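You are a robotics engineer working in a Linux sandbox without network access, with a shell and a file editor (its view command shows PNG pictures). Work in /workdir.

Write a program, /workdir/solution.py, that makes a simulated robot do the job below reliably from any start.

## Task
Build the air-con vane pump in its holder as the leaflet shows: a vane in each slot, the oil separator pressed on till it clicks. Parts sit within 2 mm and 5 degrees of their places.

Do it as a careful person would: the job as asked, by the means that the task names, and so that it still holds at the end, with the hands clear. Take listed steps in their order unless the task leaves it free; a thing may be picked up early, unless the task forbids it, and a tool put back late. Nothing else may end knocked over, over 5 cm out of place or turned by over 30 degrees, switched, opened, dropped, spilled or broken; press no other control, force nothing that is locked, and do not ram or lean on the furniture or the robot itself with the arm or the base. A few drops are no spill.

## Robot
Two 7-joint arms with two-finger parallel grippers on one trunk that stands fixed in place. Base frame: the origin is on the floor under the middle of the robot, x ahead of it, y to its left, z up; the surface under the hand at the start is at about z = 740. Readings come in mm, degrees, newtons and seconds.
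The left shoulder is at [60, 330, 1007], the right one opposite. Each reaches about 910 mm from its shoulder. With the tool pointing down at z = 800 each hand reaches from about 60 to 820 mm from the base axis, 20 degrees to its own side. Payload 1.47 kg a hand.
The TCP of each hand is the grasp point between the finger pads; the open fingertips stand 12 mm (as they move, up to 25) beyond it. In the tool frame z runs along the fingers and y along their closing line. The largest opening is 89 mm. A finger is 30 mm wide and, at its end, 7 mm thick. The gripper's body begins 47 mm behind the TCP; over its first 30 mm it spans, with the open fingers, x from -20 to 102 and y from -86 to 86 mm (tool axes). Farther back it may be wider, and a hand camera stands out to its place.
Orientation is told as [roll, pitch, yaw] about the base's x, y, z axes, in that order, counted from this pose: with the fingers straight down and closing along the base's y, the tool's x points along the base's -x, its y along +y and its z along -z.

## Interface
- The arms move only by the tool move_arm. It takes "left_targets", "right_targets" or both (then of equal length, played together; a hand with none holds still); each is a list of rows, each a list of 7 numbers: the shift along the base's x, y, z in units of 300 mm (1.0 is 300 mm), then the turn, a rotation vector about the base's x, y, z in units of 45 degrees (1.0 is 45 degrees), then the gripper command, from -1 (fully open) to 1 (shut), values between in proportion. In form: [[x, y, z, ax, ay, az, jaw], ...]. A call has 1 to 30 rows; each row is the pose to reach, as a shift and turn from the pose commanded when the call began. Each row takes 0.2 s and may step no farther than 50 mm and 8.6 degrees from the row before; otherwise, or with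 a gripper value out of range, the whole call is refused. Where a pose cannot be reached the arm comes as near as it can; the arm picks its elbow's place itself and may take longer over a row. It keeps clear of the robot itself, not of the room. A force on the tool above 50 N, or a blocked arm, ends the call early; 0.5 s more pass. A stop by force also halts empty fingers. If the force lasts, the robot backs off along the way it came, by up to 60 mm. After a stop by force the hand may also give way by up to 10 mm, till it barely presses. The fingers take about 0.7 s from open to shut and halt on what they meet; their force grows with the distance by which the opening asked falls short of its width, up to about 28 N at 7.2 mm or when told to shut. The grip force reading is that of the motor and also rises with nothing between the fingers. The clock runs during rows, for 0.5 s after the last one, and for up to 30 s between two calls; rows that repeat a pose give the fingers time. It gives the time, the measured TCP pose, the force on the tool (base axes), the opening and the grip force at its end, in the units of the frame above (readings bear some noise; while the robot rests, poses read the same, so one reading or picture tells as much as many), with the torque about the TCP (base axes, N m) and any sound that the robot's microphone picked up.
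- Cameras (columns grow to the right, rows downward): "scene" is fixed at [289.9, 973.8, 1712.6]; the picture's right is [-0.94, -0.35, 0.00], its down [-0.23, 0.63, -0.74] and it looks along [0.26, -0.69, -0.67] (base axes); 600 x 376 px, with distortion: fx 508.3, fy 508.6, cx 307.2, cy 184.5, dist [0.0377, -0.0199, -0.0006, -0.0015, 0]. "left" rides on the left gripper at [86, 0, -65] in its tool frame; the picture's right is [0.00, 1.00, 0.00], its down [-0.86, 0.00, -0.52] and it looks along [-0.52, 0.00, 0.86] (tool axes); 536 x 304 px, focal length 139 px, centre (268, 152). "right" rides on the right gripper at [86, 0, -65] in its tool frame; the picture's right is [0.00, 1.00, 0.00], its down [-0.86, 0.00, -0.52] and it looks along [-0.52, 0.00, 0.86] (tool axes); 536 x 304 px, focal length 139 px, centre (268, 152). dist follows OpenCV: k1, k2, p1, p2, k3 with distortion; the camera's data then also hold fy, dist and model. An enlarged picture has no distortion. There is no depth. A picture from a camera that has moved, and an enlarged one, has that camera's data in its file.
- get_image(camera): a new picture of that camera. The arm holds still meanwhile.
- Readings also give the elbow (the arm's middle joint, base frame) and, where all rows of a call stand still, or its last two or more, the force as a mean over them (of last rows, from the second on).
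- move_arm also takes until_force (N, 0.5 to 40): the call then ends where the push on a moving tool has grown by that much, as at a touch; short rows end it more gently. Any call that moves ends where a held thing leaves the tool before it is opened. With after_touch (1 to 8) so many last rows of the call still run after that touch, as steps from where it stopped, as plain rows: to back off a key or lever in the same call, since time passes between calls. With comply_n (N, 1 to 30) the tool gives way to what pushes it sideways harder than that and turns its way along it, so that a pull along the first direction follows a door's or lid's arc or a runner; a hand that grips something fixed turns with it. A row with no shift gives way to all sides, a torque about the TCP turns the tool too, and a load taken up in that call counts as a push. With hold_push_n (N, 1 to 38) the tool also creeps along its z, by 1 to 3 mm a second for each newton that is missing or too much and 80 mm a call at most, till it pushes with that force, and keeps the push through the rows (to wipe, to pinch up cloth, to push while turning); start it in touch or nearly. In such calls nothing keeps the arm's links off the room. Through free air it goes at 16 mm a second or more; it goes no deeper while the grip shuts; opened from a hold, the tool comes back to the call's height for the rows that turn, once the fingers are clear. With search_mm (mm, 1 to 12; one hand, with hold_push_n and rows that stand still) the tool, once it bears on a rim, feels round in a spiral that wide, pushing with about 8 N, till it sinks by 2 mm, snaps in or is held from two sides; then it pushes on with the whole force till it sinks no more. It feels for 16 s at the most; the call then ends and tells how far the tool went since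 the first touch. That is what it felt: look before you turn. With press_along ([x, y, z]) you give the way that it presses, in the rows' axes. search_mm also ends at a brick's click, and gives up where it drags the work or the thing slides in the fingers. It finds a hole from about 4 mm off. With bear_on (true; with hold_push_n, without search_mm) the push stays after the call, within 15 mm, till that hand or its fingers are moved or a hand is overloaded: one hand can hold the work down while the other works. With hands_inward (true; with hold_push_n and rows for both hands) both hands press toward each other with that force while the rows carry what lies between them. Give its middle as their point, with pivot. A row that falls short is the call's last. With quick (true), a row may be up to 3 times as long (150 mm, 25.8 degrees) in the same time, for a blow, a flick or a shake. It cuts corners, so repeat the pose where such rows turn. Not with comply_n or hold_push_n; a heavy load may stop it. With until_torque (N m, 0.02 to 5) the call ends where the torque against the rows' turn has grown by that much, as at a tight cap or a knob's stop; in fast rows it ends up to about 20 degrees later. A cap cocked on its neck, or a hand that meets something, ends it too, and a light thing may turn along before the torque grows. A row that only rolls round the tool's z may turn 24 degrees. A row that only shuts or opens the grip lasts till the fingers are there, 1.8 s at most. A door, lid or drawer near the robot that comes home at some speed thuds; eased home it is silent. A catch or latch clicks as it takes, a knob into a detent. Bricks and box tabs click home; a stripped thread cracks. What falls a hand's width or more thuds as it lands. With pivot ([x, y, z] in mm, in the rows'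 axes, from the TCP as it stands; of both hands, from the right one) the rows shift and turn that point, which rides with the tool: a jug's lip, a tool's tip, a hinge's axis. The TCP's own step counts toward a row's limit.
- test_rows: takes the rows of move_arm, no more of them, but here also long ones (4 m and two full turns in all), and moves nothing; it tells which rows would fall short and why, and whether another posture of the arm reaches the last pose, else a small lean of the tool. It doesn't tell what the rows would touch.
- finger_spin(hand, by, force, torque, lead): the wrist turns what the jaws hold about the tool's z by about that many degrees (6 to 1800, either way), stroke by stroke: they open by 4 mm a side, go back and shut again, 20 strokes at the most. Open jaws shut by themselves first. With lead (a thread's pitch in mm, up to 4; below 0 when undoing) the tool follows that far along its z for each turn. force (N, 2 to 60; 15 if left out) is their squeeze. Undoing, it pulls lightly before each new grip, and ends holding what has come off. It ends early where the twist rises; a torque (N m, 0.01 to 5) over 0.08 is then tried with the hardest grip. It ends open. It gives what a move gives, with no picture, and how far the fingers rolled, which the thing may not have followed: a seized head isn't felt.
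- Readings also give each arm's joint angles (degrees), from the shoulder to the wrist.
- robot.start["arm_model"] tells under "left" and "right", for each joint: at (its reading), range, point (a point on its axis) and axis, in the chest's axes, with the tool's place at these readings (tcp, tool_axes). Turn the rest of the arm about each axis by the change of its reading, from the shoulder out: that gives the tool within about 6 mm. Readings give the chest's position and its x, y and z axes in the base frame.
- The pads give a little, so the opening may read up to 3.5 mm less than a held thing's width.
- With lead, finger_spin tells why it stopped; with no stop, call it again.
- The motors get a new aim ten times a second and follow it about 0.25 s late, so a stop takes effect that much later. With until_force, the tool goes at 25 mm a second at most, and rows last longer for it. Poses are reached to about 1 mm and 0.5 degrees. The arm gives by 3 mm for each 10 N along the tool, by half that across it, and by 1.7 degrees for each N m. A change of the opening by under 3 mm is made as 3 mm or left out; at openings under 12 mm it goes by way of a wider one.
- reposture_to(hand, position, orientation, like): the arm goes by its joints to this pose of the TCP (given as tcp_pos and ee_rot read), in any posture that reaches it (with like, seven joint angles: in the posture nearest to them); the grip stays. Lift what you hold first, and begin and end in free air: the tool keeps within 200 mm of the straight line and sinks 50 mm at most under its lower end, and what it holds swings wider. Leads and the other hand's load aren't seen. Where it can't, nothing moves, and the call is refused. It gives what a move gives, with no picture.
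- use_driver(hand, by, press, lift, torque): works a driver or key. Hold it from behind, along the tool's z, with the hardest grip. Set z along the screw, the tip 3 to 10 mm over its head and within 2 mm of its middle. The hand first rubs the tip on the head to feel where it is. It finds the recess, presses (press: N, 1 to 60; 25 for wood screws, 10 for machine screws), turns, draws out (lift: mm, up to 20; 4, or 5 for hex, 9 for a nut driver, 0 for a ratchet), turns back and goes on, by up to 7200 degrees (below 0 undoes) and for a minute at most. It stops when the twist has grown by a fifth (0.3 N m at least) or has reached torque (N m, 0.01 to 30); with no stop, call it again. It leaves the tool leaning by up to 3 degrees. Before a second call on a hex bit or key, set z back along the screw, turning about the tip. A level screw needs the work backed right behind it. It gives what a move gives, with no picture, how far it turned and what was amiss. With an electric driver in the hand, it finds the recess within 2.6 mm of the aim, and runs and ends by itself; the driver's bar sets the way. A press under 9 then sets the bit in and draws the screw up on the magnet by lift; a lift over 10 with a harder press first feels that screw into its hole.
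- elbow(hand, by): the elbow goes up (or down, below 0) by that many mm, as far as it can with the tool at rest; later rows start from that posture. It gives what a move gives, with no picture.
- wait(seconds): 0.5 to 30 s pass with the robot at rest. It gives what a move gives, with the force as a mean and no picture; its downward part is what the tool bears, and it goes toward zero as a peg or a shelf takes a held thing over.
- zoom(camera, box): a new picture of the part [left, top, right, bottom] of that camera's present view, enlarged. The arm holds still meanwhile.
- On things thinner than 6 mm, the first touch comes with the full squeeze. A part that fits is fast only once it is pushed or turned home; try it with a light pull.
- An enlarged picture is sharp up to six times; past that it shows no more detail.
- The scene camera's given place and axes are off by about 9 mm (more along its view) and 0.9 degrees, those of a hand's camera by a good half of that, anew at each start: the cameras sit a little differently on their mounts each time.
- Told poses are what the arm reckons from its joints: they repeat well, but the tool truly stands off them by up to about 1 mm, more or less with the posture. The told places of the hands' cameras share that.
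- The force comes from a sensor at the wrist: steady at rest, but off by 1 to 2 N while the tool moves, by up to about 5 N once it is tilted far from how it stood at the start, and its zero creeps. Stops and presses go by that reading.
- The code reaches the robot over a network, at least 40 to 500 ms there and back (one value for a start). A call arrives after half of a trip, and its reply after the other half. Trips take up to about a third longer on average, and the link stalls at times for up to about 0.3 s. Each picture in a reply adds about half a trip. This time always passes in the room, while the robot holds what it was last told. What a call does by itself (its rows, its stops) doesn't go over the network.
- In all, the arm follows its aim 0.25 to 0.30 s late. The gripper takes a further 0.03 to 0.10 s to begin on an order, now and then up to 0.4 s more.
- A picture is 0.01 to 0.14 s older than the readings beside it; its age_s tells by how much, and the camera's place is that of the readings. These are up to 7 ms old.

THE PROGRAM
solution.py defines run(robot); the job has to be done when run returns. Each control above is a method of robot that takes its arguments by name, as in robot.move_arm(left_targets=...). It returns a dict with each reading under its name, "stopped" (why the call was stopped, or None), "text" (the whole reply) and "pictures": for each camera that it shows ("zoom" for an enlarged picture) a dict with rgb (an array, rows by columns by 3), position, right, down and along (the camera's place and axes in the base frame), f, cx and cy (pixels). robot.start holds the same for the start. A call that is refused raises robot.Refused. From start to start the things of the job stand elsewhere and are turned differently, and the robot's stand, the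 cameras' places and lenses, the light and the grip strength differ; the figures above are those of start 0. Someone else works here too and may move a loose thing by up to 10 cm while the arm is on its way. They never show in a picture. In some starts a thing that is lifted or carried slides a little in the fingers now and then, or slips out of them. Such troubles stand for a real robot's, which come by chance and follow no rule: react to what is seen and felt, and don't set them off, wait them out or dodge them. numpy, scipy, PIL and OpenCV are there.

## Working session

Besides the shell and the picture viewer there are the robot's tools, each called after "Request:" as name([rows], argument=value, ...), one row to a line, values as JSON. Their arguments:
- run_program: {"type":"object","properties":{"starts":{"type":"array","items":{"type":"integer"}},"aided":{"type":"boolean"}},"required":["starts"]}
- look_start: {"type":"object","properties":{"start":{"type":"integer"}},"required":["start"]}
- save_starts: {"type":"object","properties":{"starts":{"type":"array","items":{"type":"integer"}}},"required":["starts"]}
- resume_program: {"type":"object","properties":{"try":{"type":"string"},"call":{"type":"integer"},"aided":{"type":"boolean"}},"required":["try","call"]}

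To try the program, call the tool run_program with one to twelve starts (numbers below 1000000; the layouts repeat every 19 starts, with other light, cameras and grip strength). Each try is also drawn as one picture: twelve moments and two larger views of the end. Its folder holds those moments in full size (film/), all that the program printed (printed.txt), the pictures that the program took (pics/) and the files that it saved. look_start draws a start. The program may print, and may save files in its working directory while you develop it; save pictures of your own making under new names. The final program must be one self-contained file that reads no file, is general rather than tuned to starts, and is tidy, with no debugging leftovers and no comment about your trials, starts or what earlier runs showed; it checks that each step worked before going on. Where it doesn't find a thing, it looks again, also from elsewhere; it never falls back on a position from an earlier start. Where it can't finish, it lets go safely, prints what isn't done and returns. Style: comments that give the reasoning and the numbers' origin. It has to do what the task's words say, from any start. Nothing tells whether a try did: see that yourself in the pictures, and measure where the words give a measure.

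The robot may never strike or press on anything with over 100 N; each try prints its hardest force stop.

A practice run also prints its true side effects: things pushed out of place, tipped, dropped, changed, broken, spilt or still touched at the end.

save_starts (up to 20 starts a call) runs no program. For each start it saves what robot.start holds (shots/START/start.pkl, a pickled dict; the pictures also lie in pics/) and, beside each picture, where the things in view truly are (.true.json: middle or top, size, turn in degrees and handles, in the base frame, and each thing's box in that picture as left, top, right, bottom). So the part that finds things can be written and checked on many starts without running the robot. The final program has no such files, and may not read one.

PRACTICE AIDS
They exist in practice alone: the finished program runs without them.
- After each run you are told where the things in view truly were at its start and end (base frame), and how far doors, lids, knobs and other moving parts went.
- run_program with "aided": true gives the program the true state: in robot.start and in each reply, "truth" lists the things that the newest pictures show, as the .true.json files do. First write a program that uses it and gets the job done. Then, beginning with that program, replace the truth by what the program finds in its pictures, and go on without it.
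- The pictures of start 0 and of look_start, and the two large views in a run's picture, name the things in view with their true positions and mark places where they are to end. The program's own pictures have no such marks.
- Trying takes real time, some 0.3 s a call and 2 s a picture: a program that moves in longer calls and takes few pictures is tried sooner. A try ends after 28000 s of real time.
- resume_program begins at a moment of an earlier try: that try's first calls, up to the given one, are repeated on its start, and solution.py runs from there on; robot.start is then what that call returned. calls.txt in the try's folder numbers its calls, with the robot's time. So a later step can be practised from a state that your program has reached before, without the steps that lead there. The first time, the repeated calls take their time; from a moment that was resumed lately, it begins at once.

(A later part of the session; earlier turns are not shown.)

```bash
cd /workdir; cat src/b_vision.py
```

```text
# ------------------------------------------------------------------------------------------------
# Measuring poses in pictures
# ------------------------------------------------------------------------------------------------

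# A hand camera's nominal place on the tool; its true place is measured at the start.
NOMINAL_MOUNT = pose([86.3, 0, -64.6], rot([0, -31.15, 0]) @ rot([0, 0, 90]))
PICTURE, FOCAL = np.array([536.0, 304.0]), 138.8
# Nothing but the camera's own housing is nearer to it than this.
OWN_HOUSING = 45.0
# Where something may stand in a line of sight: counted from the thing seen, and from the camera,
# whose own fingers reach out to 140 mm.
NEAR_THING, NEAR_CAMERA = np.cumsum(np.minimum(0.9 * 1.13 ** np.arange(52), 3.0)), np.arange(70, 140, 4.0)

# ln(R/G) and ln(G/B) of the things in view, counted from grey; shade hardly changes them.
GREY, BRASS, WOOD, RED = range(4)
COLOURS = np.array([[0.0, 0.0], [0.15, 0.53], [0.13, 0.245], [0.555, 0.145]], np.float32)


def tints(rgb):
    tone = np.log(cv2.GaussianBlur(rgb.astype(np.float32), (0, 0), 0.8) + 8)
    return tone[..., :2] - tone[..., 1:]


class View:
    """A picture of a hand camera, with the tool's pose and opening at that moment."""

    def __init__(self, picture, arm):
        self.rgb, self.f = picture["rgb"], picture["f"]
        self.centre = np.array([picture["cx"], picture["cy"]]) - 0.5
        self.arm, self.gap = arm, arm.gap
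        # The camera's axes are told more finely than the tool's angles.
        axes = Rotation.from_matrix(np.c_[picture["right"], picture["down"], picture["along"]])
        self.tool = pose(arm.tool[:3, 3], axes.as_matrix() @ NOMINAL_MOUNT[:3, :3].T)
        # On a log scale an edge is as strong in the shade as in the light.
        self.tone = np.log(cv2.GaussianBlur(self.rgb.astype(np.float32), (0, 0), 0.7) + 25)
        self.slopes = [cv2.Sobel(self.tone, cv2.CV_32F, *order) / 8 for order in ((1, 0), (0, 1))]
        self.grain = max(float(np.median(np.linalg.norm(self.slopes[0], axis=2))), 0.006)
        self.edge_maps = {}

    def camera(self):
        return self.tool @ self.arm.mount

    def pixels(self, seen):
        """Columns and rows of points that are given in the camera's frame."""
        return self.centre + self.f * seen[..., :2] / np.maximum(seen[..., 2:], 1.0)

    def project(self, points):
        return self.pixels(apply(inverse(self.camera()), points))

    def on_level(self, pixels, height):
        """Where the rays through these pixels meet a level plane."""
        camera, slopes = self.camera(), (np.asarray(pixels, float) - self.centre) / self.f
        rays = np.concatenate([slopes, np.ones_like(slopes[..., :1])], axis=-1) @ camera[:3, :3].T
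        return camera[:3, 3] + rays * (height - camera[2, 3]) / np.minimum(rays[..., 2:], -0.05)

    def outline(self, things, above=0.0):
        """Mask of the pixels that these things cover with what they have above that height."""
        mask = np.zeros(self.rgb.shape[:2], np.uint8)
        for thing in things:
            for solid in thing.shape.solids:
                points = apply(thing.pose, solid.edges(3)[:, :3])
                seen = apply(inverse(self.camera()), np.maximum(points, [-np.inf, -np.inf, above]))
                pixels = self.pixels(seen[seen[:, 2] > OWN_HOUSING])
                if len(pixels) and points[:, 2].max() > above:
                    cv2.fillConvexPoly(mask, cv2.convexHull(np.round(pixels).astype(np.int32)), 1)
        return mask > 0

    def colours(self):
        """For each pixel the nearest of the COLOURS."""
        tint = tints(self.rgb) - self.arm.cast
        return np.linalg.norm(tint[:, :, None] - COLOURS, axis=3).argmin(axis=2)

    def specks(self, size):
        """Mask of the pixels that differ by over 14 % from most others in a square of that size.
        It shows a pin, which mirrors the board's red, and a vane that is seen end on."""
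        ground = np.log(cv2.medianBlur(self.rgb, size) + 25.0)
        return np.abs(self.tone - ground).max(axis=2) > 0.14

    def inside(self, pixels, border=4):
        return ((pixels > border) & (pixels < PICTURE - 1 - border)).all(axis=-1)

    def edge_map(self, tolerance):
        """For eight directions: whether an edge of that direction lies near each pixel."""
        if tolerance not in self.edge_maps:
            across = [heading(22.5 * k) for k in range(8)]
            slope = np.array([np.linalg.norm(self.slopes[0] * n[0] + self.slopes[1] * n[1], axis=2)
                              for n in across], np.float32)
            strength = slope ** 2 / (slope ** 2 + (5 * self.grain) ** 2) * (slope / (slope.max(axis=0) + 1e-6)) ** 6
            self.edge_maps[tolerance] = ndimage.gaussian_filter(
                ndimage.maximum_filter(strength, (1, tolerance, tolerance)), (0, tolerance / 3, tolerance / 3))
        return self.edge_maps[tolerance]

    def nearest_edges(self, pixels, normals, reach):
        """Looks along each normal for the picture's edge: how far off it is, and how clear."""
        steps = np.arange(-reach - 2, reach + 2.01, 0.5)
        line = pixels[:, None] + steps[None, :, None] * normals[:, None]
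        along = normals[:, None, ::-1] * [1, -1]
        profile = 0
        for aside in (-1.5, 0, 1.5):
            where = (line + aside * along).astype(np.float32)
            profile = profile + cv2.remap(self.tone, where[..., 0], where[..., 1], cv2.INTER_LINEAR,
                                          borderMode=cv2.BORDER_REPLICATE)
        slope = np.linalg.norm(ndimage.gaussian_filter1d(profile, 1.2, axis=1, order=1), axis=2) * 2 / 3
        clear = slope ** 2 / (slope ** 2 + (4 * self.grain) ** 2)
        peak = np.zeros(slope.shape, bool)
        peak[:, 3:-3] = (slope[:, 3:-3] >= slope[:, 2:-4]) & (slope[:, 3:-3] > slope[:, 4:-2])
        merit = peak * clear * slope ** 0.3 * np.exp(-0.5 * (steps / reach) ** 2)
        row, best = np.arange(len(pixels)), np.clip(merit.argmax(axis=1), 1, len(steps) - 2)
        before, at, after = (slope[row, best + k] for k in (-1, 0, 1))
        offset = steps[best] + np.clip(0.25 * (before - after) / np.minimum(before - 2 * at + after, -1e-9), -0.5, 0.5)
        return offset, peak[row, best] * clear[row, best]


def between_fingers(views):
    """The point midway between the open fingers, in the camera's frame. Their outer edges stand dark
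    52 mm to either side and 15 mm toward the camera. Over several views the background evens out."""
    ticks, edges = np.arange(-5, 5, 0.05), []
    for side in (-1, 1):
        points, profile = [[[15, side * 52 + tick, z] for tick in ticks] for z in range(-4, 9)], 0
        for view in views:
            where = view.project(apply(view.tool, points)).astype(np.float32)
            profile = profile + cv2.remap(view.tone, where[..., 0], where[..., 1], cv2.INTER_LINEAR).mean(axis=(0, 2))
        edges.append(ticks[np.argmax(side * ndimage.gaussian_filter1d(profile, 4, order=1))])
    return apply(inverse(views[0].arm.mount), [15, np.mean(edges), 2])


def hidden(eye, points, things):
    """Which of the points can't be seen from the eye: each ray is walked through the solids."""
    result = np.zeros(len(points), bool)
    if not len(points):
        return result
    far = np.linalg.norm(eye - points, axis=1)[:, None]
    steps = np.c_[np.tile(NEAR_THING, (len(points), 1)), np.maximum(far - NEAR_CAMERA, NEAR_THING[-1])]
    rays = points[:, None] + unit(eye - points)[:, None] * steps[..., None]
    rays[steps > far - OWN_HOUSING] = 1e4
    for thing in things:
        near = (np.linalg.norm(rays - thing.middle(), axis=2) < thing.shape.size + 2) & ~result[:, None]
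        if near.any():
            result[np.nonzero(near)[0][thing.distance(rays[near]) < -0.3]] = True
    return result


def visible_edges(view, thing, others=(), kind="all", most=700):
    """The thing's edges, in its own frame, that the view should show."""
    eye = view.camera()[:3, 3]
    edges = thing.shape.edges(apply(inverse(thing.pose), eye), kind)
    edges = edges[::1 + len(edges) // most]
    edges = edges[view.inside(view.project(apply(thing.pose, edges[:, :3])))]
    blockers = [thing, gripper(view.tool, view.gap), *(other for other in others if other is not thing)]
    return edges[~hidden(eye, apply(thing.pose, edges[:, :3]), blockers)]


def edge_normals(view, seen_from, edges):
    pixels = view.pixels(apply(seen_from, edges[:, :3]))
    along = unit(view.pixels(apply(seen_from, edges[:, :3] + 0.1 * edges[:, 3:])) - pixels)
    return pixels, along[:, ::-1] * [1, -1]


def edge_score(view, frame, edges, shifts, tolerance):
    """For each shift of the frame: the sum of the picture's edge strength along these edges."""
    if not len(edges):
        return np.zeros(len(shifts))
    normals = edge_normals(view, inverse(view.camera()) @ frame, edges)[1]
    direction = np.round(np.degrees(np.arctan2(normals[:, 1], normals[:, 0])) / 22.5).astype(int) % 8
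    pixels = view.project(apply(frame, edges[:, :3])[None] + shifts[:, None])
    column, row = np.moveaxis(np.clip(np.round(pixels), 0, PICTURE - 1).astype(int), -1, 0)
    return (view.edge_map(tolerance)[direction, row, column] * view.inside(pixels)).sum(axis=1)


def scan(views, shape, frames, span, others=(), kind="plain", step=1.5, plane=((1, 0, 0), (0, 1, 0))):
    """Slides each frame over a square, level unless another plane is given. Gives (score, best
    place) for each, best first."""
    ticks = np.arange(-(span // step), span // step + 1) * step
    shifts = np.array(list(itertools.product(ticks, ticks))) @ np.array(plane, float)
    found = []
    for frame in frames:
        total, count = np.zeros(len(shifts)), 0
        for view in views:
            edges = visible_edges(view, Thing("", shape, frame), others, kind, most=300)
            scale = view.f / length(apply(frame, shape.middle) - view.camera()[:3, 3])
            total += edge_score(view, frame, edges, shifts, 1 + 2 * max(1, int(round(0.6 * step * scale))))
            count += len(edges)
        found.append((total.max() / (count + 10), shifted(frame, shifts[total.argmax()])))
    return sorted(found, key=lambda entry: -entry[0])


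def best_turn(views, shape, frame, others=()):
    """The frame, turned about its z till the shape's marks lie on edges."""
    if not shape.period:
        return frame
    turns = [frame @ spun(angle) for angle in np.arange(0, shape.period, 2.5)]
    return scan(views, shape, turns, 0, others, "marks", step=1.0)[0][1]


def fit_edges(terms, sigma, reaches):
    """Least squares on the distances between model edges and picture edges.

    Each term is (view, edges, function from the unknowns to the model's pose in the camera's
    frame). The unknowns start at 0 and are expected within sigma. The search for edges narrows
    by `reaches` (pixels). Gives the unknowns and the share of the edges that the pictures confirm."""
    sigma = np.array(sigma, float)
    x, free = np.zeros(len(sigma)), np.nonzero(sigma)[0]
    terms = [term for term in terms if len(term[1]) > 5]
    if not terms:
        return x, 0.0
    for reach in reaches:
        found = []
        for view, edges, place in terms:
            pixels, normals = edge_normals(view, place(x), edges)
            offset, clear = view.nearest_edges(pixels, normals, reach)
            found.append((pixels + offset[:, None] * normals, normals, clear * view.inside(pixels)))
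        clear = np.concatenate([entry[2] for entry in found])

        def misses(values):
            return np.concatenate([((view.pixels(apply(place(values), edges[:, :3])) - goal) * normals).sum(axis=1)
                                   for (view, edges, place), (goal, normals, _) in zip(terms, found)])

        miss = misses(x)
        slopes = np.zeros((len(miss), len(free)))
        for column, index in enumerate(free):
            slopes[:, column] = (misses(x + 0.01 * np.eye(len(x))[index]) - miss) / 0.01
        for _ in range(4):
            # Neighbouring samples err alike, so each counts only in part against the expectation.
            weight = 0.3 * clear / (1 + (miss / (0.4 * reach)) ** 2) ** 2
            step = -np.linalg.solve(slopes.T @ (slopes * weight[:, None]) + np.diag(sigma[free] ** -2),
                                    slopes.T @ (weight * miss) + x[free] / sigma[free] ** 2)
            x[free] += step
            miss = miss + slopes @ step
    return x, float(np.mean(clear * (np.abs(miss) < 1.0)))


def refine(views, things, sigma, others=(), reaches=(6, 4, 3, 2, 1.5, 1.5), axes=None, pivot=None):
    """Moves the things, as one body, onto their edges. sigma holds three shifts and three turns,
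    along `axes` (the base's unless given) and about the pivot (the first thing's middle unless
    given). Gives the first thing's new pose and the confirmed share."""
    first, axes = things[0], np.eye(3) if axes is None else axes

    def moved(x):
        return nudged(first.pose, np.r_[axes @ x[:3], axes @ x[3:]], first.shape.middle if pivot is None else pivot)

    terms = []
    for view, thing in itertools.product(views, things):
        edges = visible_edges(view, thing, {*others, *things})
        edges = moved_edges(inverse(first.pose) @ thing.pose, edges)
        terms.append((view, edges, lambda x, to_camera=inverse(view.camera()): to_camera @ moved(x)))
    x, share = fit_edges(terms, sigma, reaches)
    return moved(x), share


def confirmed(view, frame, edges, reach=2):
    """The share of these edges that the picture shows within `reach` pixels of where they should be."""
    if not len(edges):
        return 0.0
    pixels, normals = edge_normals(view, inverse(view.camera()) @ frame, edges)
    offset, clear = view.nearest_edges(pixels, normals, reach)
    return float(np.mean(clear * (np.abs(offset) < reach)))


def agreement(views, thing, others):
    """How well the views bear out the thing's pose, from 0 to 1. A bright face blooms by about
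    2 pixels, so edges that are only near count by half."""
    return np.mean([confirmed(view, thing.pose, visible_edges(view, thing, others), reach)
                    for view in views for reach in (1, 3)])
```

```bash
cd /workdir; cat src/c_arm.py; cat src/d_find.py
```

```text
# ------------------------------------------------------------------------------------------------
# One arm
# ------------------------------------------------------------------------------------------------

FINGERS_DOWN = np.diag([-1.0, 1.0, -1.0])
# From the arm model: the links' lengths, the angle by which the forearm's axis droops under the
# line from elbow to wrist, and the wrist's place behind the TCP and beside the tool's axis.
UPPER_ARM, FOREARM, DROOP, WRIST_BACK, WRIST_ASIDE = 297.7, 351.2, 12.7, 247.0, 76.0
# The wrist's turn is counted from where the camera faces the elbow. The joint ends at 5 and 355
# degrees; near there, and with a straight wrist, the arm would swing its elbow far out.
TURN_RANGE, LEAST_BEND = (16.0, 344.0), 12.0
# The elbow's housing stands out this far from the joint's middle.
ELBOW_RADIUS = 90.0
# A hand keeps this far from where the other one waits: each camera stands out by 115 mm.
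HANDS_APART = 240.0


def tool_axes(yaw, lean=(0, 0, 0)):
    return rot(lean) @ rot([0, 0, yaw]) @ FINGERS_DOWN


def lean_and_yaw(tool):
    lean = swing(-UP, tool[:3, 2])
    return lean, bearing(-(rot(-lean) @ tool[:3, 0]))


class Arm:
    def __init__(self, robot, side):
        self.robot, self.side, self.sign = robot, side, 1 if side == "left" else -1
        self.shoulder = np.array([60.0, 330.0 * self.sign, 1007.0])
        self.model = robot.start["arm_model"][side]
        self.mount, self.cast = NOMINAL_MOUNT, np.zeros(2, np.float32)
        self.held, self.grasp, self.width = None, None, 0.0
        self.home, self.keep_out, self.parked, self.heard_click = None, None, False, False
        self.read(robot.start)
        self.aim, self.jaw = self.tool, 1 - 2 * min(self.gap / WIDEST, 1)

    def read(self, reply):
        def value(name):
            return np.array(reply[f"{self.side}_{name}"], float)

        angles = Rotation.from_euler("xyz", value("ee_rot"), degrees=True).as_matrix()
        self.tool = pose(value("tcp_pos"), angles @ FINGERS_DOWN)
        self.force, self.torque = value("force"), value("wrist_torque")
        self.gap, self.joints = float(value("finger_gap")), value("joint angles")
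        self.stopped = reply["stopped"]
        self.heard_click |= bool(re.search("heard.*(snap|click)", reply["text"]))
        if self.held:
            self.held.pose = self.tool @ self.grasp

    def rest(self, seconds=0.5):
        self.read(self.robot.wait(seconds=seconds))

    # What the arm can reach

    def posture(self, tool):
        """With the elbow at its highest: how much farther the arm reaches, the wrist's turn and its bend."""
        axes, back = tool[:3, :3], tool[:3, 3] - WRIST_BACK * tool[:3, 2] - self.shoulder
        forearm = back @ axes
        for _ in range(3):
            span = back - WRIST_ASIDE * (axes[:, :2] @ forearm[:2]) / max(length(forearm[:2]), 1e-6)
            far, level = length(span), length(span[:2])
            at_wrist = np.arccos(min((far ** 2 + FOREARM ** 2 - UPPER_ARM ** 2) / (2 * far * FOREARM), 1))
            pitch = np.arctan2(span[2], level) - at_wrist - np.radians(DROOP)
            forearm = np.array([*(span[:2] * np.cos(pitch) / level), np.sin(pitch)]) @ axes
        return UPPER_ARM + FOREARM - far, self.sign * bearing(-forearm) % 360, np.degrees(np.arccos(forearm[2]))

    def wrist_turn(self, tool):
        return self.posture(tool)[1]

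    def strain(self, tool):
        """What this pose costs: nothing in the middle of the joints' ranges, endless beyond them."""
        spare, turn, bend = self.posture(tool)
        apart = min(length((tool[:3, 3] - back * tool[:3, 2] - self.keep_out)[:2]) for back in (0, WRIST_BACK))
        margin = min(spare - 8, turn - TURN_RANGE[0], TURN_RANGE[1] - turn, bend - LEAST_BEND, apart - HANDS_APART)
        if margin < 0:
            return np.inf
        # A part seldom sits in the fingers just as planned, so the last 4 mm or degrees are dear.
        return (0.6 * max(30 - spare, 0) + 0.02 * max(150 - spare, 0) + 0.3 * max(abs(turn - 180) - 135, 0)
                + 0.8 * max(32 - bend, 0) + 5 * max(4 - margin, 0))

    def reaches(self, tool):
        return self.strain(tool) < 14

    # Moving

    def send(self, changes, **options):
        """One call of move_arm; each change is a shift and a rotation vector."""
        rows = [[*(change[:3] / 300), *(change[3:] / 45), self.jaw] for change in changes]
        self.read(self.robot.move_arm(**{f"{self.side}_targets": np.array(rows).tolist()}, **options))

    def play(self, frames, **options):
        """Goes through these tool poses; tells whether it came to the last."""
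        for first in range(0, len(frames), 30):
            part = frames[first:first + 30]
            self.send([difference(frame, self.aim) for frame in part], **options)
            self.aim = part[-1]
            miss = difference(self.aim, self.tool)
            if self.stopped or length(miss[:3]) > 3 + 0.8 * length(self.force) or length(miss[3:]) > 3:
                self.aim = self.tool
                return False
        return True

    def straight(self, goal, step=25.0, **options):
        change = difference(goal, self.aim)
        count = int(max(length(change[:3]) / step, length(change[3:]) / 6)) + 1
        return self.play([nudged(self.aim, change * (k + 1) / count) for k in range(count)], **options)

    def settle(self, goal, within=0.3):
        """Takes out what the joints' friction leaves of a move's error."""
        for _ in range(3):
            miss = difference(goal, self.tool)
            if length(miss[:3]) < within and length(miss[3:]) < 0.35:
                break
            self.aim = self.tool
            self.straight(goal)
        self.aim = goal

    def feel(self, height, force):
        """Goes straight down to that height, or till the push has grown by that force."""
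        line = self.aim
        arrived = self.straight(raised(line, height - line[2, 3]), step=4, until_force=force)
        if not arrived:
            self.aim = raised(line, self.tool[2, 3] - line[2, 3])
        return arrived

    def press(self, line, done):
        """Presses down along the line through this pose, harder and harder till done() says so.

        Under a push the arm sags by about 0.9 mm for each newton, slides outward by 0.24 mm and
        leans by 0.065 degrees. That is allowed for, and the rest is taken out between the steps.
        The tool yields to sideways forces, as the board would slide at about 20 N."""
        outward = heading(bearing(line[:3, 3] - self.shoulder))
        drift = np.r_[0.24 * outward, 0.065 * np.cross(outward, UP)]
        total, last, result = np.zeros(6), 0, False
        for force in (5, 9, 13, 17, 21, 25, 29, 33, 36, 38, 38):
            miss = difference(line, self.tool) + np.r_[0.4 * self.force, 0, 0, 0]
            step = 0.6 * miss * [1, 1, 0, 1, 1, 1] - (force - last) * drift
            self.send([step * share for share in (0.3, 0.6, 0.8, 1, 1, 1)], hold_push_n=force, press_along=[0, 0, -1])
            total, last = total + step, force
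            note("press", force, difference(self.tool, line), self.force, self.stopped)
            result = done()
            if result or self.stopped:
                break
        if self.stopped:
            total, last = np.zeros(6), 0
        relief = np.r_[0.9 * last * UP, 0, 0, 0] - total
        self.send([relief * k / 5 for k in range(1, 6)] + [relief + np.r_[12 * UP, 0, 0, 0]])
        self.aim = self.tool
        return result

    def sweep(self, start, goal):
        """Poses from start to goal that go round the gap in the last joint's range."""
        (lean_0, yaw_0), (lean_1, yaw_1) = lean_and_yaw(start), lean_and_yaw(goal)
        about = self.sign * (self.wrist_turn(goal) - 180 - self.joints[6])
        turn = about + wrapped(yaw_1 - yaw_0 - about)
        shift = goal[:3, 3] - start[:3, 3]
        # A row may go 50 mm and 8.6 degrees; the first and last two are shorter, to spare the grip.
        count = int(max(length(shift) / 42, (abs(turn) + length(lean_1 - lean_0)) / 8.2)) + 1
        paces = np.array([0.35, 0.7] + [1.0] * max(count - 2, 0) + [0.7, 0.35])
        return [pose(start[:3, 3] + shift * share, tool_axes(yaw_0 + turn * share, lean_0 + (lean_1 - lean_0) * share))
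                for share in np.cumsum(paces) / paces.sum()]

    # The elbow

    def chain(self, joints):
        """By the arm model: a point on each joint's axis, the axes, and the tool's pose."""
        frame, points, axes = pose(self.robot.start["chest position"]), [], []
        for point, axis, angle in zip(self.model["point"], self.model["axis"], joints - self.model["at"]):
            points.append(apply(frame, point))
            axes.append(frame[:3, :3] @ axis)
            turn = rot(angle * np.array(axis))
            frame = frame @ pose(point - turn @ point, turn)
        return np.array(points), np.array(axes), frame @ pose(self.model["tcp"], np.transpose(self.model["tool_axes"]))

    def foresee(self, joints, frames, partition):
        """The arm follows tool poses with the least motion of its joints, so its elbow drifts. Gives
        what that would cost from this posture on, and the elbow's least room to the partition."""
        low, high = np.array(self.model["range"]).T
        elbows, spare = [], []
        for frame in frames:
            for _ in range(2):
                points, axes, tool = self.chain(joints)
                rates = np.c_[np.radians(np.cross(axes, tool[:3, 3] - points)), axes].T
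                joints = joints + np.clip(np.linalg.pinv(rates) @ difference(frame, tool), -20, 20)
            elbows.append(points[3])
            spare.append(np.minimum(joints - low, high - joints).min())
        room = partition.distance(np.array(elbows)).min() - ELBOW_RADIUS
        # All grasps are planned for an elbow in the upright plane through shoulder and wrist.
        aside = abs((points[3] - points[0]) @ heading(bearing(points[5] - points[0]) + 90))
        return aside + 3 * max(60 - room, 0) + 8 * max(10 - min(spare), 0), room

    def elbow_swing(self, way):
        """The postures that the arm passes, 9 degrees apart, as its elbow swings with the tool at rest."""
        joints, step = self.joints, way * np.eye(7)[2]
        low, high = np.array(self.model["range"]).T
        postures = []
        while len(postures) < 40 and (joints > low + 2).all() and (joints < high - 2).all():
            postures.append(joints)
            points, axes, _ = self.chain(joints)
            # Seven joints and six ways to move the tool leave one blend that doesn't move it.
            blend = np.linalg.svd(np.c_[axes, np.cross(points, axes) / 500].T)[2][-1]
            step = 3 * blend * np.sign(blend @ step)
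            joints = joints + step
        return postures[3::3]

    def ready_elbow(self, frames, partition):
        """Swings the elbow to where it is best placed for going through these poses, if that gains
        enough. It goes in stages of 27 degrees, so that the tool strays by no more than 5 mm."""
        cost, stages = self.foresee(self.joints, frames, partition)[0], []
        least = cost - 40
        for way in (1, -1) if cost > 60 else ():
            postures = self.elbow_swing(way)
            for k, joints in enumerate(postures):
                cost = self.foresee(joints, frames, partition)[0] + k
                if cost < least:
                    least, stages = cost, postures[k % 3:k + 1:3]
        place = self.aim[:3, 3].tolist()
        angles = Rotation.from_matrix(self.aim[:3, :3] @ FINGERS_DOWN).as_euler("xyz", degrees=True).tolist()
        for joints in stages:
            try:
                self.read(self.robot.reposture_to(hand=self.side, position=place, orientation=angles, like=joints.tolist()))
            except self.robot.Refused:
                break
            self.aim = self.tool

    def cross(self, frames, partition):
        """Goes through these poses, of which the first is the present one. Where the elbow would
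        come near the partition on the way, it stops halfway and swings it in once more."""
        self.ready_elbow(frames, partition)
        if self.foresee(self.joints, frames, partition)[1] < 25 and len(frames) > 4:
            half = len(frames) // 2
            return self.cross(frames[:half + 1], partition) and self.cross(frames[half:], partition)
        return self.play(frames)

    # The fingers

    def open_to(self, gap):
        jaw = 1 - 2 * gap / WIDEST
        if jaw != self.jaw:
            self.jaw = jaw
            self.play([self.aim])

    def check_grip(self):
        if self.held and self.gap < self.width - 2.5:
            part, self.held = self.held, None
            raise Lost(f"the {part.name} has slipped out of the fingers")

    # Looking

    def look(self, points=None, margin=0.0, box=None):
        """An enlarged picture of these points and `margin` mm around them, or of a box of pixels."""
        self.rest()
        if box is None:
            seen = apply(inverse(self.tool @ self.mount), points)
            depth = np.maximum(seen[:, 2:], 20)
            pixels, around = PICTURE / 2 + FOCAL * seen[:, :2] / depth, FOCAL * margin / depth
            low, high = (pixels - around).min(axis=0), (pixels + around).max(axis=0)
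            # Enlarged pictures gain detail up to six times.
            half = PICTURE / 2 * np.clip(((high - low) / PICTURE).max(), 1 / 6, 0.9)
            middle = np.clip((low + high) / 2, half, PICTURE - half)
            box = [*(middle - half), *(middle + half)]
        reply = self.robot.zoom(camera=self.side, box=[float(edge) for edge in box])
        return View(reply["pictures"]["zoom"], self)


# ------------------------------------------------------------------------------------------------
# Recognising loose parts
# ------------------------------------------------------------------------------------------------

# The turns from upright in which each part can lie at rest. The separator can also lie on its
# nipple and shoulder.
RESTING = {PIN: [(90, 0, 0), (0, 0, 0)], CYLINDER: [(0, 0, 0)], ROTOR: [(0, 0, 0), (90, 0, 0)],
           VANE: [(90, 0, 0), (0, 90, 0), (0, 0, 0)], PLATE: [(0, 0, 0)],
           SEPARATOR: [(0, 0, 0), (90, 0, 0), (148, 0, 0)]}
SMALL = (PIN, VANE)


def tilt_of(frame):
    return angle_between(frame[:3, 2], UP)


def patches(mask, least):
    """The mask's connected patches of at least so many pixels, largest first."""
    labels, count = ndimage.label(cv2.morphologyEx(mask.astype(np.uint8), cv2.MORPH_OPEN, np.ones((2, 2))))
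    sizes = np.bincount(labels.ravel(), minlength=count + 1)[1:]
    return [labels == 1 + index for index in np.argsort(-sizes) if sizes[index] >= least]


def board_outline(views, height):
    """Middle, sorted side lengths and heading of the short side of the red board, or None."""
    points = []
    for view in views:
        for patch in patches(view.colours() == RED, 300)[:3]:
            points.append(view.on_level(np.argwhere(patch)[:, ::-1], height)[:, :2])
    if not points:
        return None
    points = np.vstack(points)
    points = points[np.linalg.norm(points - np.median(points, axis=0), axis=1) < 480]
    if not len(points):
        return None
    middle, sides, angle = cv2.minAreaRect(points.astype(np.float32))
    return np.r_[middle, height], np.sort(sides), wrapped(angle + 90 * (sides[0] > sides[1]), 180)


def laid_down(shape, axes, point, height):
    """Pose of a shape with these axes whose middle is over the point and which rests at that height."""
    place = point - axes @ shape.middle
    return pose([place[0], place[1], height - (shape.points @ axes[2]).min()], axes)


def resting_poses(things, shape, view, pixel):
    """The ways in which the shape could lie where the view shows something at this pixel."""
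    eye = view.camera()[:3, 3]
    behind = first_hits(things, eye, unit(view.on_level(pixel, 0) - eye))
    spot = view.on_level(pixel, behind[2] + (4 if shape in SMALL else 20))
    radius = 0.9 * shape.middle[2] if shape in SMALL else shape.solids[0].radius
    ring = np.array([heading(angle) for angle in range(0, 360, 15)])
    grounds = first_hits(things, spot + max(radius, 16) * ring + 20 * UP, -UP)[:, 2]
    levels = {round(level) for level in np.percentile(grounds, (15, 50, 85), method="nearest")}
    options = []
    for turn in RESTING[shape]:
        yaws = range(0, 180 if shape in SMALL else 360, 15) if any(turn) or shape is VANE else [0]
        options += [(rot([0, 0, yaw]) @ rot(turn), level) for yaw in yaws for level in levels]
    # A part may also lean on a step, which then lies between one and two radii from its low side.
    if shape in SMALL:
        for way, step, low in zip(ring, grounds - np.roll(grounds, 12), np.roll(grounds, 12)):
            if 3 < step < 1.2 * radius:
                lean = np.degrees(np.arcsin(step / (1.7 * radius)))
                options.append((rot([0, 0, bearing(way) + 90]) @ rot([90 - lean, 0, 0]), low))
    elif shape is not ROTOR and 3 < np.ptp(grounds):
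        step = min(np.ptp(grounds), BOARD_Z - TABLE_Z)
        uphill = unit((np.minimum(grounds, grounds.min() + step) - grounds.min()) @ ring)
        options.append((rot(np.degrees(np.arcsin(step / (1.35 * radius))) * np.cross(uphill, UP)), grounds.min()))
    # On the pump, a large part can hang at any height and lean any way.
    if shape not in SMALL and np.ptp(grounds) > 30:
        leans = [np.zeros(3)] + [tilt * heading(way) for tilt in (15, 30) for way in range(0, 360, 45)]
        options += [(rot(lean), level) for lean in leans for level in np.arange(grounds.min(), grounds.max() + 6, 12)]
    frames = []
    for axes, level in options:
        frame = laid_down(shape, axes, spot, level)
        # Mostly the top faces stand out: the bright sides mirror the board.
        seen_at = (apply(frame, shape.middle)[2] + apply(frame, shape.points)[:, 2].max()) / 2
        frames.append(laid_down(shape, axes, view.on_level(pixel, seen_at), level))
    return frames


def right_way_round(views, frame, others):
    """The rotor's body fits either way round. Its shaft is 22 mm longer at the lower end."""
    def long_end(way):
        shares = []
        for view in views:
            edges = visible_edges(view, Thing("", ROTOR, way), others)
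            shares.append(confirmed(view, way, edges[edges[:, 2] < 20], 5))
        return np.mean(shares)

    flipped = frame @ pose([0, 0, 40 + 76], rot([180, 0, 0]))
    note("ends", long_end(frame), long_end(flipped))
    return flipped if long_end(flipped) > long_end(frame) + 0.15 else frame


def fit_loose(views, part, others, room):
    """Fits a part that lies free, from its rough pose."""
    shape = part.shape
    part.pose = best_turn(views, shape, part.pose, others)
    part.pose = refine(views, [part], [4, 4, 2, 5, 5, 5], others, reaches=(10, 7, 5, 3, 2))[0]
    if shape is ROTOR and tilt_of(part.pose) > 45:
        part.pose = right_way_round(views, part.pose, others)
    # One picture tells height and tilt poorly. But nothing leans by only a few degrees on a flat
    # top, and the part has to bear on what is under it.
    upward = part.pose[2, :3]
    flats = [UP, unit(upward * [1, 1, 0])] if shape is not VANE else [*np.eye(3), *-np.eye(3)]
    flat = max(flats, key=lambda candidate: candidate @ upward)
    is_flat = angle_between(flat, upward) < (7 if shape in SMALL else 3.5)
    if is_flat:
        part.pose = nudged(part.pose, np.r_[0, 0, 0, swing(part.pose[:3, :3] @ flat, UP)], shape.middle)
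    points = part.points()[::3]
    afloat = (points[:, 2] - first_hits(others + room, points + 2 * UP, -UP)[:, 2]).min()
    if abs(afloat) < 5:
        ray = part.middle() - views[0].camera()[:3, 3]
        part.pose = shifted(part.pose, -afloat * ray / ray[2])
    part.pose = best_turn(views, shape, part.pose, others)
    part.pose = refine(views, [part], [2, 2, 0.3, 0, 0, 3] if is_flat else [2, 2, 0.7, 2, 2, 2], others)[0]


def least_agreement(shape):
    """From here on a part counts as seen. A pin's outline is faint, as it mirrors what it lies on."""
    return 0.36 if shape is PIN else 0.5


def recognise(view, pixel, shape, things, room):
    """How well the shape fits what lies at this pixel, and its pose there. The merit is the
    agreement of its edges, lessened as far as the colours disagree with its outline."""
    grey, hand = view.rgb.mean(axis=2), gripper(view.tool, view.gap)
    own = view.colours() == (BRASS if shape is SEPARATOR else GREY)
    if shape is VANE:
        own &= grey < np.median(grey)
    # The sides of a standing pin or vane mirror the board; only their small tops keep their colour.
    enough = 0.1 if shape in SMALL else 0.35
    free = ~view.outline([*things, hand])
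    frames = resting_poses(things + room, shape, view, pixel)
    best = 0.0, None
    trials = (Thing("", shape, frame) for _, frame in scan([view], shape, frames, 0.4 * shape.size + 6, things, step=2.0))
    # A part neither floats nor reaches into another thing.
    for thing in itertools.islice((trial for trial in trials if -6 < clearance(trial, things + room) < 8), 5):
        fit_loose([view], thing, things, room)
        whole = view.outline([thing])
        covered = whole & ~view.outline([*things, hand], above=thing.points()[:, 2].min() + 3)
        if covered.sum() < 0.4 * whole.sum() + 1 or clearance(thing, things) < -2.5:
            continue
        around = ndimage.binary_dilation(covered, iterations=12) & ~ndimage.binary_dilation(covered, iterations=3) & free
        spill = (own & around).sum() / max(around.sum(), 1)
        merit = agreement([view], thing, things) * min(own[covered].mean() / enough, 1) * (1 - spill)
        best = max(best, (merit, thing.pose), key=lambda entry: entry[0])
    return best
```

```bash
cd /workdir; cat src/e_plan.py
```

```text
# ------------------------------------------------------------------------------------------------
# Choosing a hand and a grasp
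# ------------------------------------------------------------------------------------------------

# Width between the pads, and the stretch of the part's height that stays free in its place: the
# top of a pin or vane, the cylinder's wall (it is wider than the jaws), the rotor's stub, the
# plate's hub and the separator's body.
GRIPS = {PIN: (6, 37, 53), CYLINDER: (22, 13, 36), ROTOR: (14, 79, 93), VANE: (4, 24, 35.5),
         PLATE: (32, 13.7, 26), SEPARATOR: (40, 4, 25)}
# A part that lies on its side or head is taken across, and passed to the other hand: the width,
# the stretch that is so wide, and places along it that leave one of the GRIPS free.
SIDE_GRIPS = {PIN: [(6, 1, 53, (14, 40, 4, 50))], VANE: [(15, 1, 34.5, (3, 32.5, -4, 39.5))],
              ROTOR: [(50, 40, 76, (57,)), (14, 1, 40, (22, 14))], SEPARATOR: [(40, 0, 25, (12,))]}
PAD_HALF_WIDTH, PAD_LENGTH = 15.0, 36.0
HOVER = 55.0


class Plan:
    """A hand, its pose in the part's frame and the width that it holds. If the part can go to its
    place like that: its goal there, and how far above the goal it is let go."""

    def __init__(self, arm, grasp, width, goal=None, early=0):
        self.arm, self.grasp, self.width, self.goal, self.early = arm, grasp, width, goal, early


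def opening(width):
    """The opening with which the fingers pass a part of that width."""
    return min(width + (14 if width < 25 else 18), WIDEST)


def holds(shape):
    """Ways to lay the pads on the part, cheapest first: (cost, tilt, place of the fingertips).
    The tool may tilt about the closing line, which lengthens the arm's reach."""
    _, low, high = GRIPS[shape]
    across = np.linspace(-7, 7, 8) if shape is VANE else [0.0]
    face = np.array([(x, z) for x in across for z in np.linspace(low, high, 16)])
    found = []
    for tilt in (0, 8, 16, 24, 32, 40, 48, 56) if shape is not CYLINDER else (0, 8, 16):
        sine, cosine = np.sin(np.radians(tilt)), np.cos(np.radians(tilt))
        for aside in np.arange(-15, 12.1, 1.5) if shape is not CYLINDER else [0.0]:
            # A tilted tool's lowest edge is less sure of its height.
            tip = np.array([aside, low + PAD_HALF_WIDTH * sine + 0.04 * tilt * (shape is ROTOR)])
            sideways, back = (face - tip) @ [cosine, -sine], (face - tip) @ [sine, cosine]
            inside = np.minimum(PAD_HALF_WIDTH - np.abs(sideways), 4 * np.minimum(back + 0.5, PAD_LENGTH - back))
            contact = np.clip(inside / 5, 0, 1).mean()
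            if contact > 0.45:
                cost = tilt + 30 * (1 - contact) + 0.2 * abs(sideways.mean())
                found += [(cost, sign * tilt, sign * tip[0], tip[1]) for sign in ((1, -1) if tilt else (1,))]
    return sorted(found)


def grasps(shape, tilt, aside, height):
    """All round the part: the tool's pose in the part's frame, and the width it will hold."""
    width, axes = GRIPS[shape][0], rot([0, tilt, 0]) @ FINGERS_DOWN
    for angle in range(0, 360, 180 if shape is VANE else 15):
        tips = [np.array([aside, 0, height])]
        if shape is CYLINDER:
            # The inner pad lies in the oval bore as a chord, with both of its edges on the wall.
            radii, along, out = np.array([25.6, 30.3]), heading(angle)[:2], heading(angle + 90)[:2]
            chord = radii ** 2 * out / length(radii * out) * np.sqrt(1 - (PAD_HALF_WIDTH * length(along / radii)) ** 2)
            width = 46 - chord @ out
            tips = [np.array([side * chord @ along, side * (46 - width / 2), height]) for side in (1, -1)]
        for tip in tips:
            yield spun(angle) @ pose(tip - axes[:, 2] * fingertip(width), axes), width


def side_grasps(part):
    """Ways to take a lying part from above: (cost, tool pose at its deepest, width, points that the
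    pads may touch). Last come a pin's or vane's ends, which serve only to lay it down elsewhere."""
    shape, axes = part.shape, part.pose[:3, :3]
    level = across = unit(np.cross(axes[:, 2], UP))
    families = []
    for width, low, high, places in SIDE_GRIPS[shape]:
        if shape is VANE:
            across, width = (axes[:, 0], width) if abs(axes[2, 0]) < 0.7 else (axes[:, 1], 4)
        line = apply(part.pose, np.outer(np.arange(low, high), UP))
        # The rotor is heavy, so it matters more how far from its middle it is held.
        families += [((0.3 + (shape is ROTOR)) * abs(place - shape.middle[2]), apply(part.pose, place * UP), across, width, line)
                     for place in places]
    if shape in SMALL:
        line = part.middle() + np.outer(np.linspace(-2.5, 2.5, 12), level)
        families += [(70, part.middle() + aside * level, axes[:, 2], 2 * shape.middle[2], line) for aside in (0, 12, -12)]
    for (cost, point, closing, width, line), side, tilt in itertools.product(families, (1, -1), (0, 10, -10, 20, -20, 32, -32)):
        x = unit(np.cross(side * closing, -UP))
        tool = np.c_[x, side * closing, np.cross(x, side * closing)] @ rot([0, tilt, 0])
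        # The other hand comes over the free end, so body and camera should lean away from it.
        free_end = -axes[:, 2] if shape in SMALL and (point - part.middle()) @ axes[:, 2] > 0 else axes[:, 2]
        crowding = max((0.12 * tool[:, 0] - tool[:, 2]) @ free_end, 0)
        yield cost + abs(tilt) + 160 * crowding, pose(point + (10 - fingertip(width)) * tool[:, 2], tool), width, line


class Planner:
    """Plans for one part. Tilt, poor contact, a strained arm, much turning and close neighbours
    all cost. `level` is the height of travel; `failed` lists hands and tool poses that have led nowhere."""

    def __init__(self, arms, part, things, level, failed):
        self.arms, self.part, self.level, self.failed = arms, part, level, failed
        self.others = [thing for thing in things if thing is not part]
        self.strains, self.rooms = {}, {}

    def strain(self, arm, tool, frame):
        """The cost of reaching this pose and the travel height over it, and the wrist's turn there."""
        key = arm.side, np.round(tool, 2).tobytes()
        if key not in self.strains:
            lowest = min(apply(frame, self.part.shape.points)[:, 2].min(), tool[2, 3] - 30)
            cost = arm.strain(tool)
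            if cost < np.inf:
                cost = max(cost, arm.strain(raised(tool, max(self.level - lowest, HOVER))))
                for one, bad in self.failed:
                    if one is arm and length(bad[:3, 3] - tool[:3, 3]) < 60:
                        cost += 8 + 25 * (length(difference(bad, tool)[3:]) < 25)
            self.strains[key] = cost, arm.wrist_turn(tool) if cost < np.inf else 0
        return self.strains[key]

    def room(self, tool, width):
        key = np.round(tool, 2).tobytes()
        if key not in self.rooms:
            self.rooms[key] = min(clearance(gripper(tool, gap), self.others, 10) for gap in (width, opening(width)))
        return self.rooms[key]

    def put_costs(self, arm, grasp, goals, turn):
        for goal in goals:
            cost, put_turn = self.strain(arm, goal @ grasp, goal)
            if cost < np.inf:
                yield cost + 0.03 * abs(put_turn - turn), goal

    def release(self, grasp, width, goal, margin):
        """(cost, how early to let go). A vane slides the last of its way alone, as the fingers
        can't follow it past the rotor's stub."""
        options = [(np.inf, 0)]
        for early in np.arange(14, 31, 2) if self.part.shape is VANE else [0]:
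            room = self.room(raised(goal @ grasp, early), width)
            if room > margin:
                options.append((0.7 * early + 3 * max(4 - room, 0) + 3 * max(early - 24, 0), early))
        return min(options)

    def for_held(self, arm, grasp, width, goals, turn, margin):
        """(cost, plan) that brings a part which is held like this to one of the goals."""
        least, best = np.inf, None
        for cost, goal in sorted(self.put_costs(arm, grasp, goals, turn), key=lambda option: option[0]):
            if cost < least:
                extra, early = self.release(grasp, width, goal, margin)
                if cost + extra < least:
                    least, best = cost + extra, Plan(arm, grasp, width, goal, early)
        return least, best

    def for_upright(self, goals):
        """The cheapest plan that takes the part straight to one of the goals, or None."""
        part, best, least = self.part, None, np.inf
        for hold_cost, *hold in holds(part.shape):
            if hold_cost > least:
                break
            options = []
            for (grasp, width), arm in itertools.product(list(grasps(part.shape, *hold)), self.arms):
                pick_cost, turn = self.strain(arm, part.pose @ grasp, part.pose)
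                if pick_cost < np.inf:
                    pick_cost += hold_cost + 3 * arm.parked + 0.01 * abs(turn - arm.joints[6] - 180)
                    options += [(pick_cost + cost, arm, grasp, width, goal)
                                for cost, goal in self.put_costs(arm, grasp, goals, turn)]
            for cost, arm, grasp, width, goal in sorted(options, key=lambda option: option[0]):
                if cost >= least:
                    break
                room = self.room(part.pose @ grasp, width)
                if room > 1.0:
                    extra, early = self.release(grasp, width, goal, 1.2)
                    if cost + extra + 2 * (10 - room) < least:
                        best, least = Plan(arm, grasp, width, goal, early), cost + extra + 2 * (10 - room)
        return best

    def for_lying(self):
        """The cheapest plan that lifts a lying part, or None. The fingers go as deep as the ground
        lets them; their pads end 2 mm short of their tips."""
        part, best, least = self.part, None, np.inf
        options = [(cost + self.strain(arm, tool, part.pose)[0] + 0.01 * length(tool[:3, 3] - arm.shoulder), arm, tool, *rest)
                   for cost, tool, *rest in side_grasps(part) for arm in self.arms]
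        for cost, arm, tool, width, line in sorted(options, key=lambda option: option[0]):
            if cost >= least:
                break
            for _ in range(4):
                tool = raised(tool, max(0.3 - self.room(tool, width), 0))
            x, _, z = apply(inverse(tool), line).T
            contact = np.sum((np.abs(x) < PAD_HALF_WIDTH - 0.5) & (z < fingertip(width) - 1.4))
            cost += 1.5 * max(14 - contact, 0) + 8 * max(2 - self.room(raised(tool, 3), width + 4), 0)
            if contact > 2 and self.room(tool, width) > 0.2 and cost < least:
                best, least = Plan(arm, inverse(part.pose) @ tool, width), cost
        return best

    def ways_out(self):
        """Level shifts that the lying part is free to make, those that gain the most room first."""
        part, ways = self.part, []
        ground = part.points()[:, 2].min()
        around = [thing for thing in self.others if thing.points()[:, 2].max() > ground + 2]
        tightest = min(clearance(part, around), 0) - 0.5
        for angle in range(0, 360, 20):
            for distance in range(8, 73, 8):
                moved = Thing("", part.shape, shifted(part.pose, distance * heading(angle)))
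                room = clearance(moved, around, 20)
                if room < tightest:
                    break
                # The gripper is widest from 70 mm over its tips on.
                above = min([70] + [thing.distance(moved.middle() + 70 * UP) for thing in around])
                falls = first_hits(self.others, moved.middle(), -UP)[2] < ground - 3
                ways.append((0.15 * distance - room - 0.6 * above + 15 * falls, distance * heading(angle)))
        return [shift for _, shift in sorted(ways, key=lambda way: way[0])]

    def for_dragging(self):
        """(hand, pose with the shut fingertips on the part, shift that brings it into the open), or
        None. The tool may lean; one edge of its tips is then level, best across the part."""
        part, options = self.part, []
        solid = Thing("", Shape(part.shape.solids, edges=[part.shape.plain]), part.pose)
        leans = [(0, 0, 0)] + [sign * size * axis for size in (14, 28, 42) for sign in (1, -1) for axis in np.eye(3)[:2]]
        for share in (0, 0.7, -0.7):
            top = first_hits([solid], part.middle() + share * part.shape.middle[2] * part.pose[:3, 2] + 40 * UP, -UP)
            for arm, yaw, lean in itertools.product(self.arms, range(0, 360, 20), leans):
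                axes = tool_axes(yaw) @ rot(lean)
                edge = -np.sign(np.round(axes[2, :2], 3)) * [PAD_HALF_WIDTH, 7]
                tool = pose(top - axes @ [*edge, fingertip(0)], axes)
                along = abs(axes[:, int(abs(lean[1]) > 0)] @ part.pose[:3, 2])
                options.append((self.strain(arm, tool, part.pose)[0] + length(lean) + 10 * abs(share) + 10 * along, arm, tool))

        def free(tool):
            return clearance(gripper(tool, 0), self.others, 5) > 1.5

        ways = self.ways_out()[:12]
        for cost, arm, tool in sorted(options, key=lambda option: option[0]):
            if cost < np.inf and all(free(raised(tool, height)) for height in (0, 20, 50)):
                for shift in ways:
                    if arm.strain(shifted(tool, shift)) < np.inf and all(free(shifted(tool, k / 3 * shift)) for k in (3, 2, 1)):
                        return arm, tool, shift
        return None

    def meeting(self, giver, given, taker, grasp, point):
        """(cost, the part's pose) at which two hands point at each other, each from its own side.
        The rotor is heavy enough to pivot between the taker's pads, if it leans that way."""
        apart = angle_between(given[:3, 2], grasp[:3, 2])
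        tipping = np.cross(heading(-90 * giver.sign), UP)
        options = [(np.inf, None)]
        for share in (0.5, 0.35, 0.65, 0.85):
            most = max(share, 1 - share) * apart
            if not 10 < most < 88:
                continue
            wanted = [rot(lean * tipping) @ -UP for lean in (share * apart, (share - 1) * apart)]
            axes = Rotation.align_vectors(wanted, [given[:3, 2], grasp[:3, 2]])[0].as_matrix()
            frame = pose(point - axes @ self.part.shape.middle, axes)
            cost = giver.strain(frame @ given) + max(taker.strain(frame @ raised(grasp, back)) for back in (0, 100))
            options.append((cost + 0.2 * most + 80 * (self.part.shape is ROTOR) * abs((frame @ grasp)[2, 0]), frame))
        return min(options, key=lambda option: option[0])

    def for_passing(self, giver, taker, goals, point):
        """The taker's plan and the part's pose as it changes hands near that point, or None."""
        given, best, least = inverse(giver.grasp), None, np.inf
        giving = [gripper(given, gap) for gap in (giver.width, opening(giver.width))]
        for hold_cost, *hold in holds(self.part.shape):
            if hold_cost > least:
                break
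            for grasp, width in grasps(self.part.shape, *hold):
                cost, frame = self.meeting(giver, given, taker, grasp, point)
                if hold_cost + cost >= least:
                    continue
                room = min(clearance(gripper(raised(grasp, back), gap), giving, 8)
                           for back, gap in ((0, width), (0, opening(width)), (40, WIDEST)))
                if room > 2.5:
                    extra, plan = self.for_held(taker, grasp, width, goals, taker.wrist_turn(frame @ grasp), 1.2)
                    cost += hold_cost + extra + 3 * (8 - room)
                    if cost < least:
                        best, least = (plan, frame), cost
        return best

    def for_straightening(self):
        """(hand, two grasps) that take a seated pin along most of its length, crosswise, or None."""
        options = []
        for arm in self.arms:
            cheapest = [(np.inf, None, 0)] * 24
            for tilt in (0, 8, -8, 16, -16, 24, -24):
                for k, (grasp, width) in enumerate(grasps(PIN, tilt, -0.25 * tilt, 22 + 0.25 * abs(tilt))):
                    cost, turn = self.strain(arm, self.part.pose @ grasp, self.part.pose)
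                    if cost + abs(tilt) < cheapest[k][0] and self.room(self.part.pose @ grasp, width) > 3:
                        cheapest[k] = cost + abs(tilt), grasp, turn
            for k, side in itertools.product(range(24), (6, -6)):
                (cost, first, turn), (next_cost, second, next_turn) = cheapest[k], cheapest[(k + side) % 24]
                turning = abs(turn - arm.joints[6] - 180) + abs(next_turn - turn)
                options.append((cost + next_cost + 10 * arm.parked + 0.03 * turning, arm, (first, second)))
        cost, *best = min(options, key=lambda option: option[0])
        return best if cost < np.inf else None

    def for_pressing(self, top):
        """(hand, pose) in which the shut fingertips lie on this point, or None. Where the tool has
        to tilt, its lowest edge goes 1.5 mm past the point, so that it can't slip off. The nearer
        shoulder presses harder."""
        options = []
        for arm, yaw, tilt in itertools.product(self.arms, range(0, 360, 15), (0, 8, -8, 16, -16)):
            axes = tool_axes(yaw) @ rot([0, tilt, 0])
            tool = pose(top - axes @ [-np.sign(tilt) * (PAD_HALF_WIDTH - 1.5), 0, fingertip(0)], axes)
            cost, turn = self.strain(arm, tool, self.part.pose)
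            cost += abs(tilt) + 0.03 * abs(turn - arm.joints[6] - 180) + 3 * arm.parked + 0.2 * length(top - arm.shoulder)
            options.append((cost, arm, tool))
        for cost, arm, tool in sorted(options, key=lambda option: option[0]):
            if cost < np.inf and clearance(gripper(raised(tool, 3), 0), self.others) > 1.5:
                return arm, tool
        return None
```

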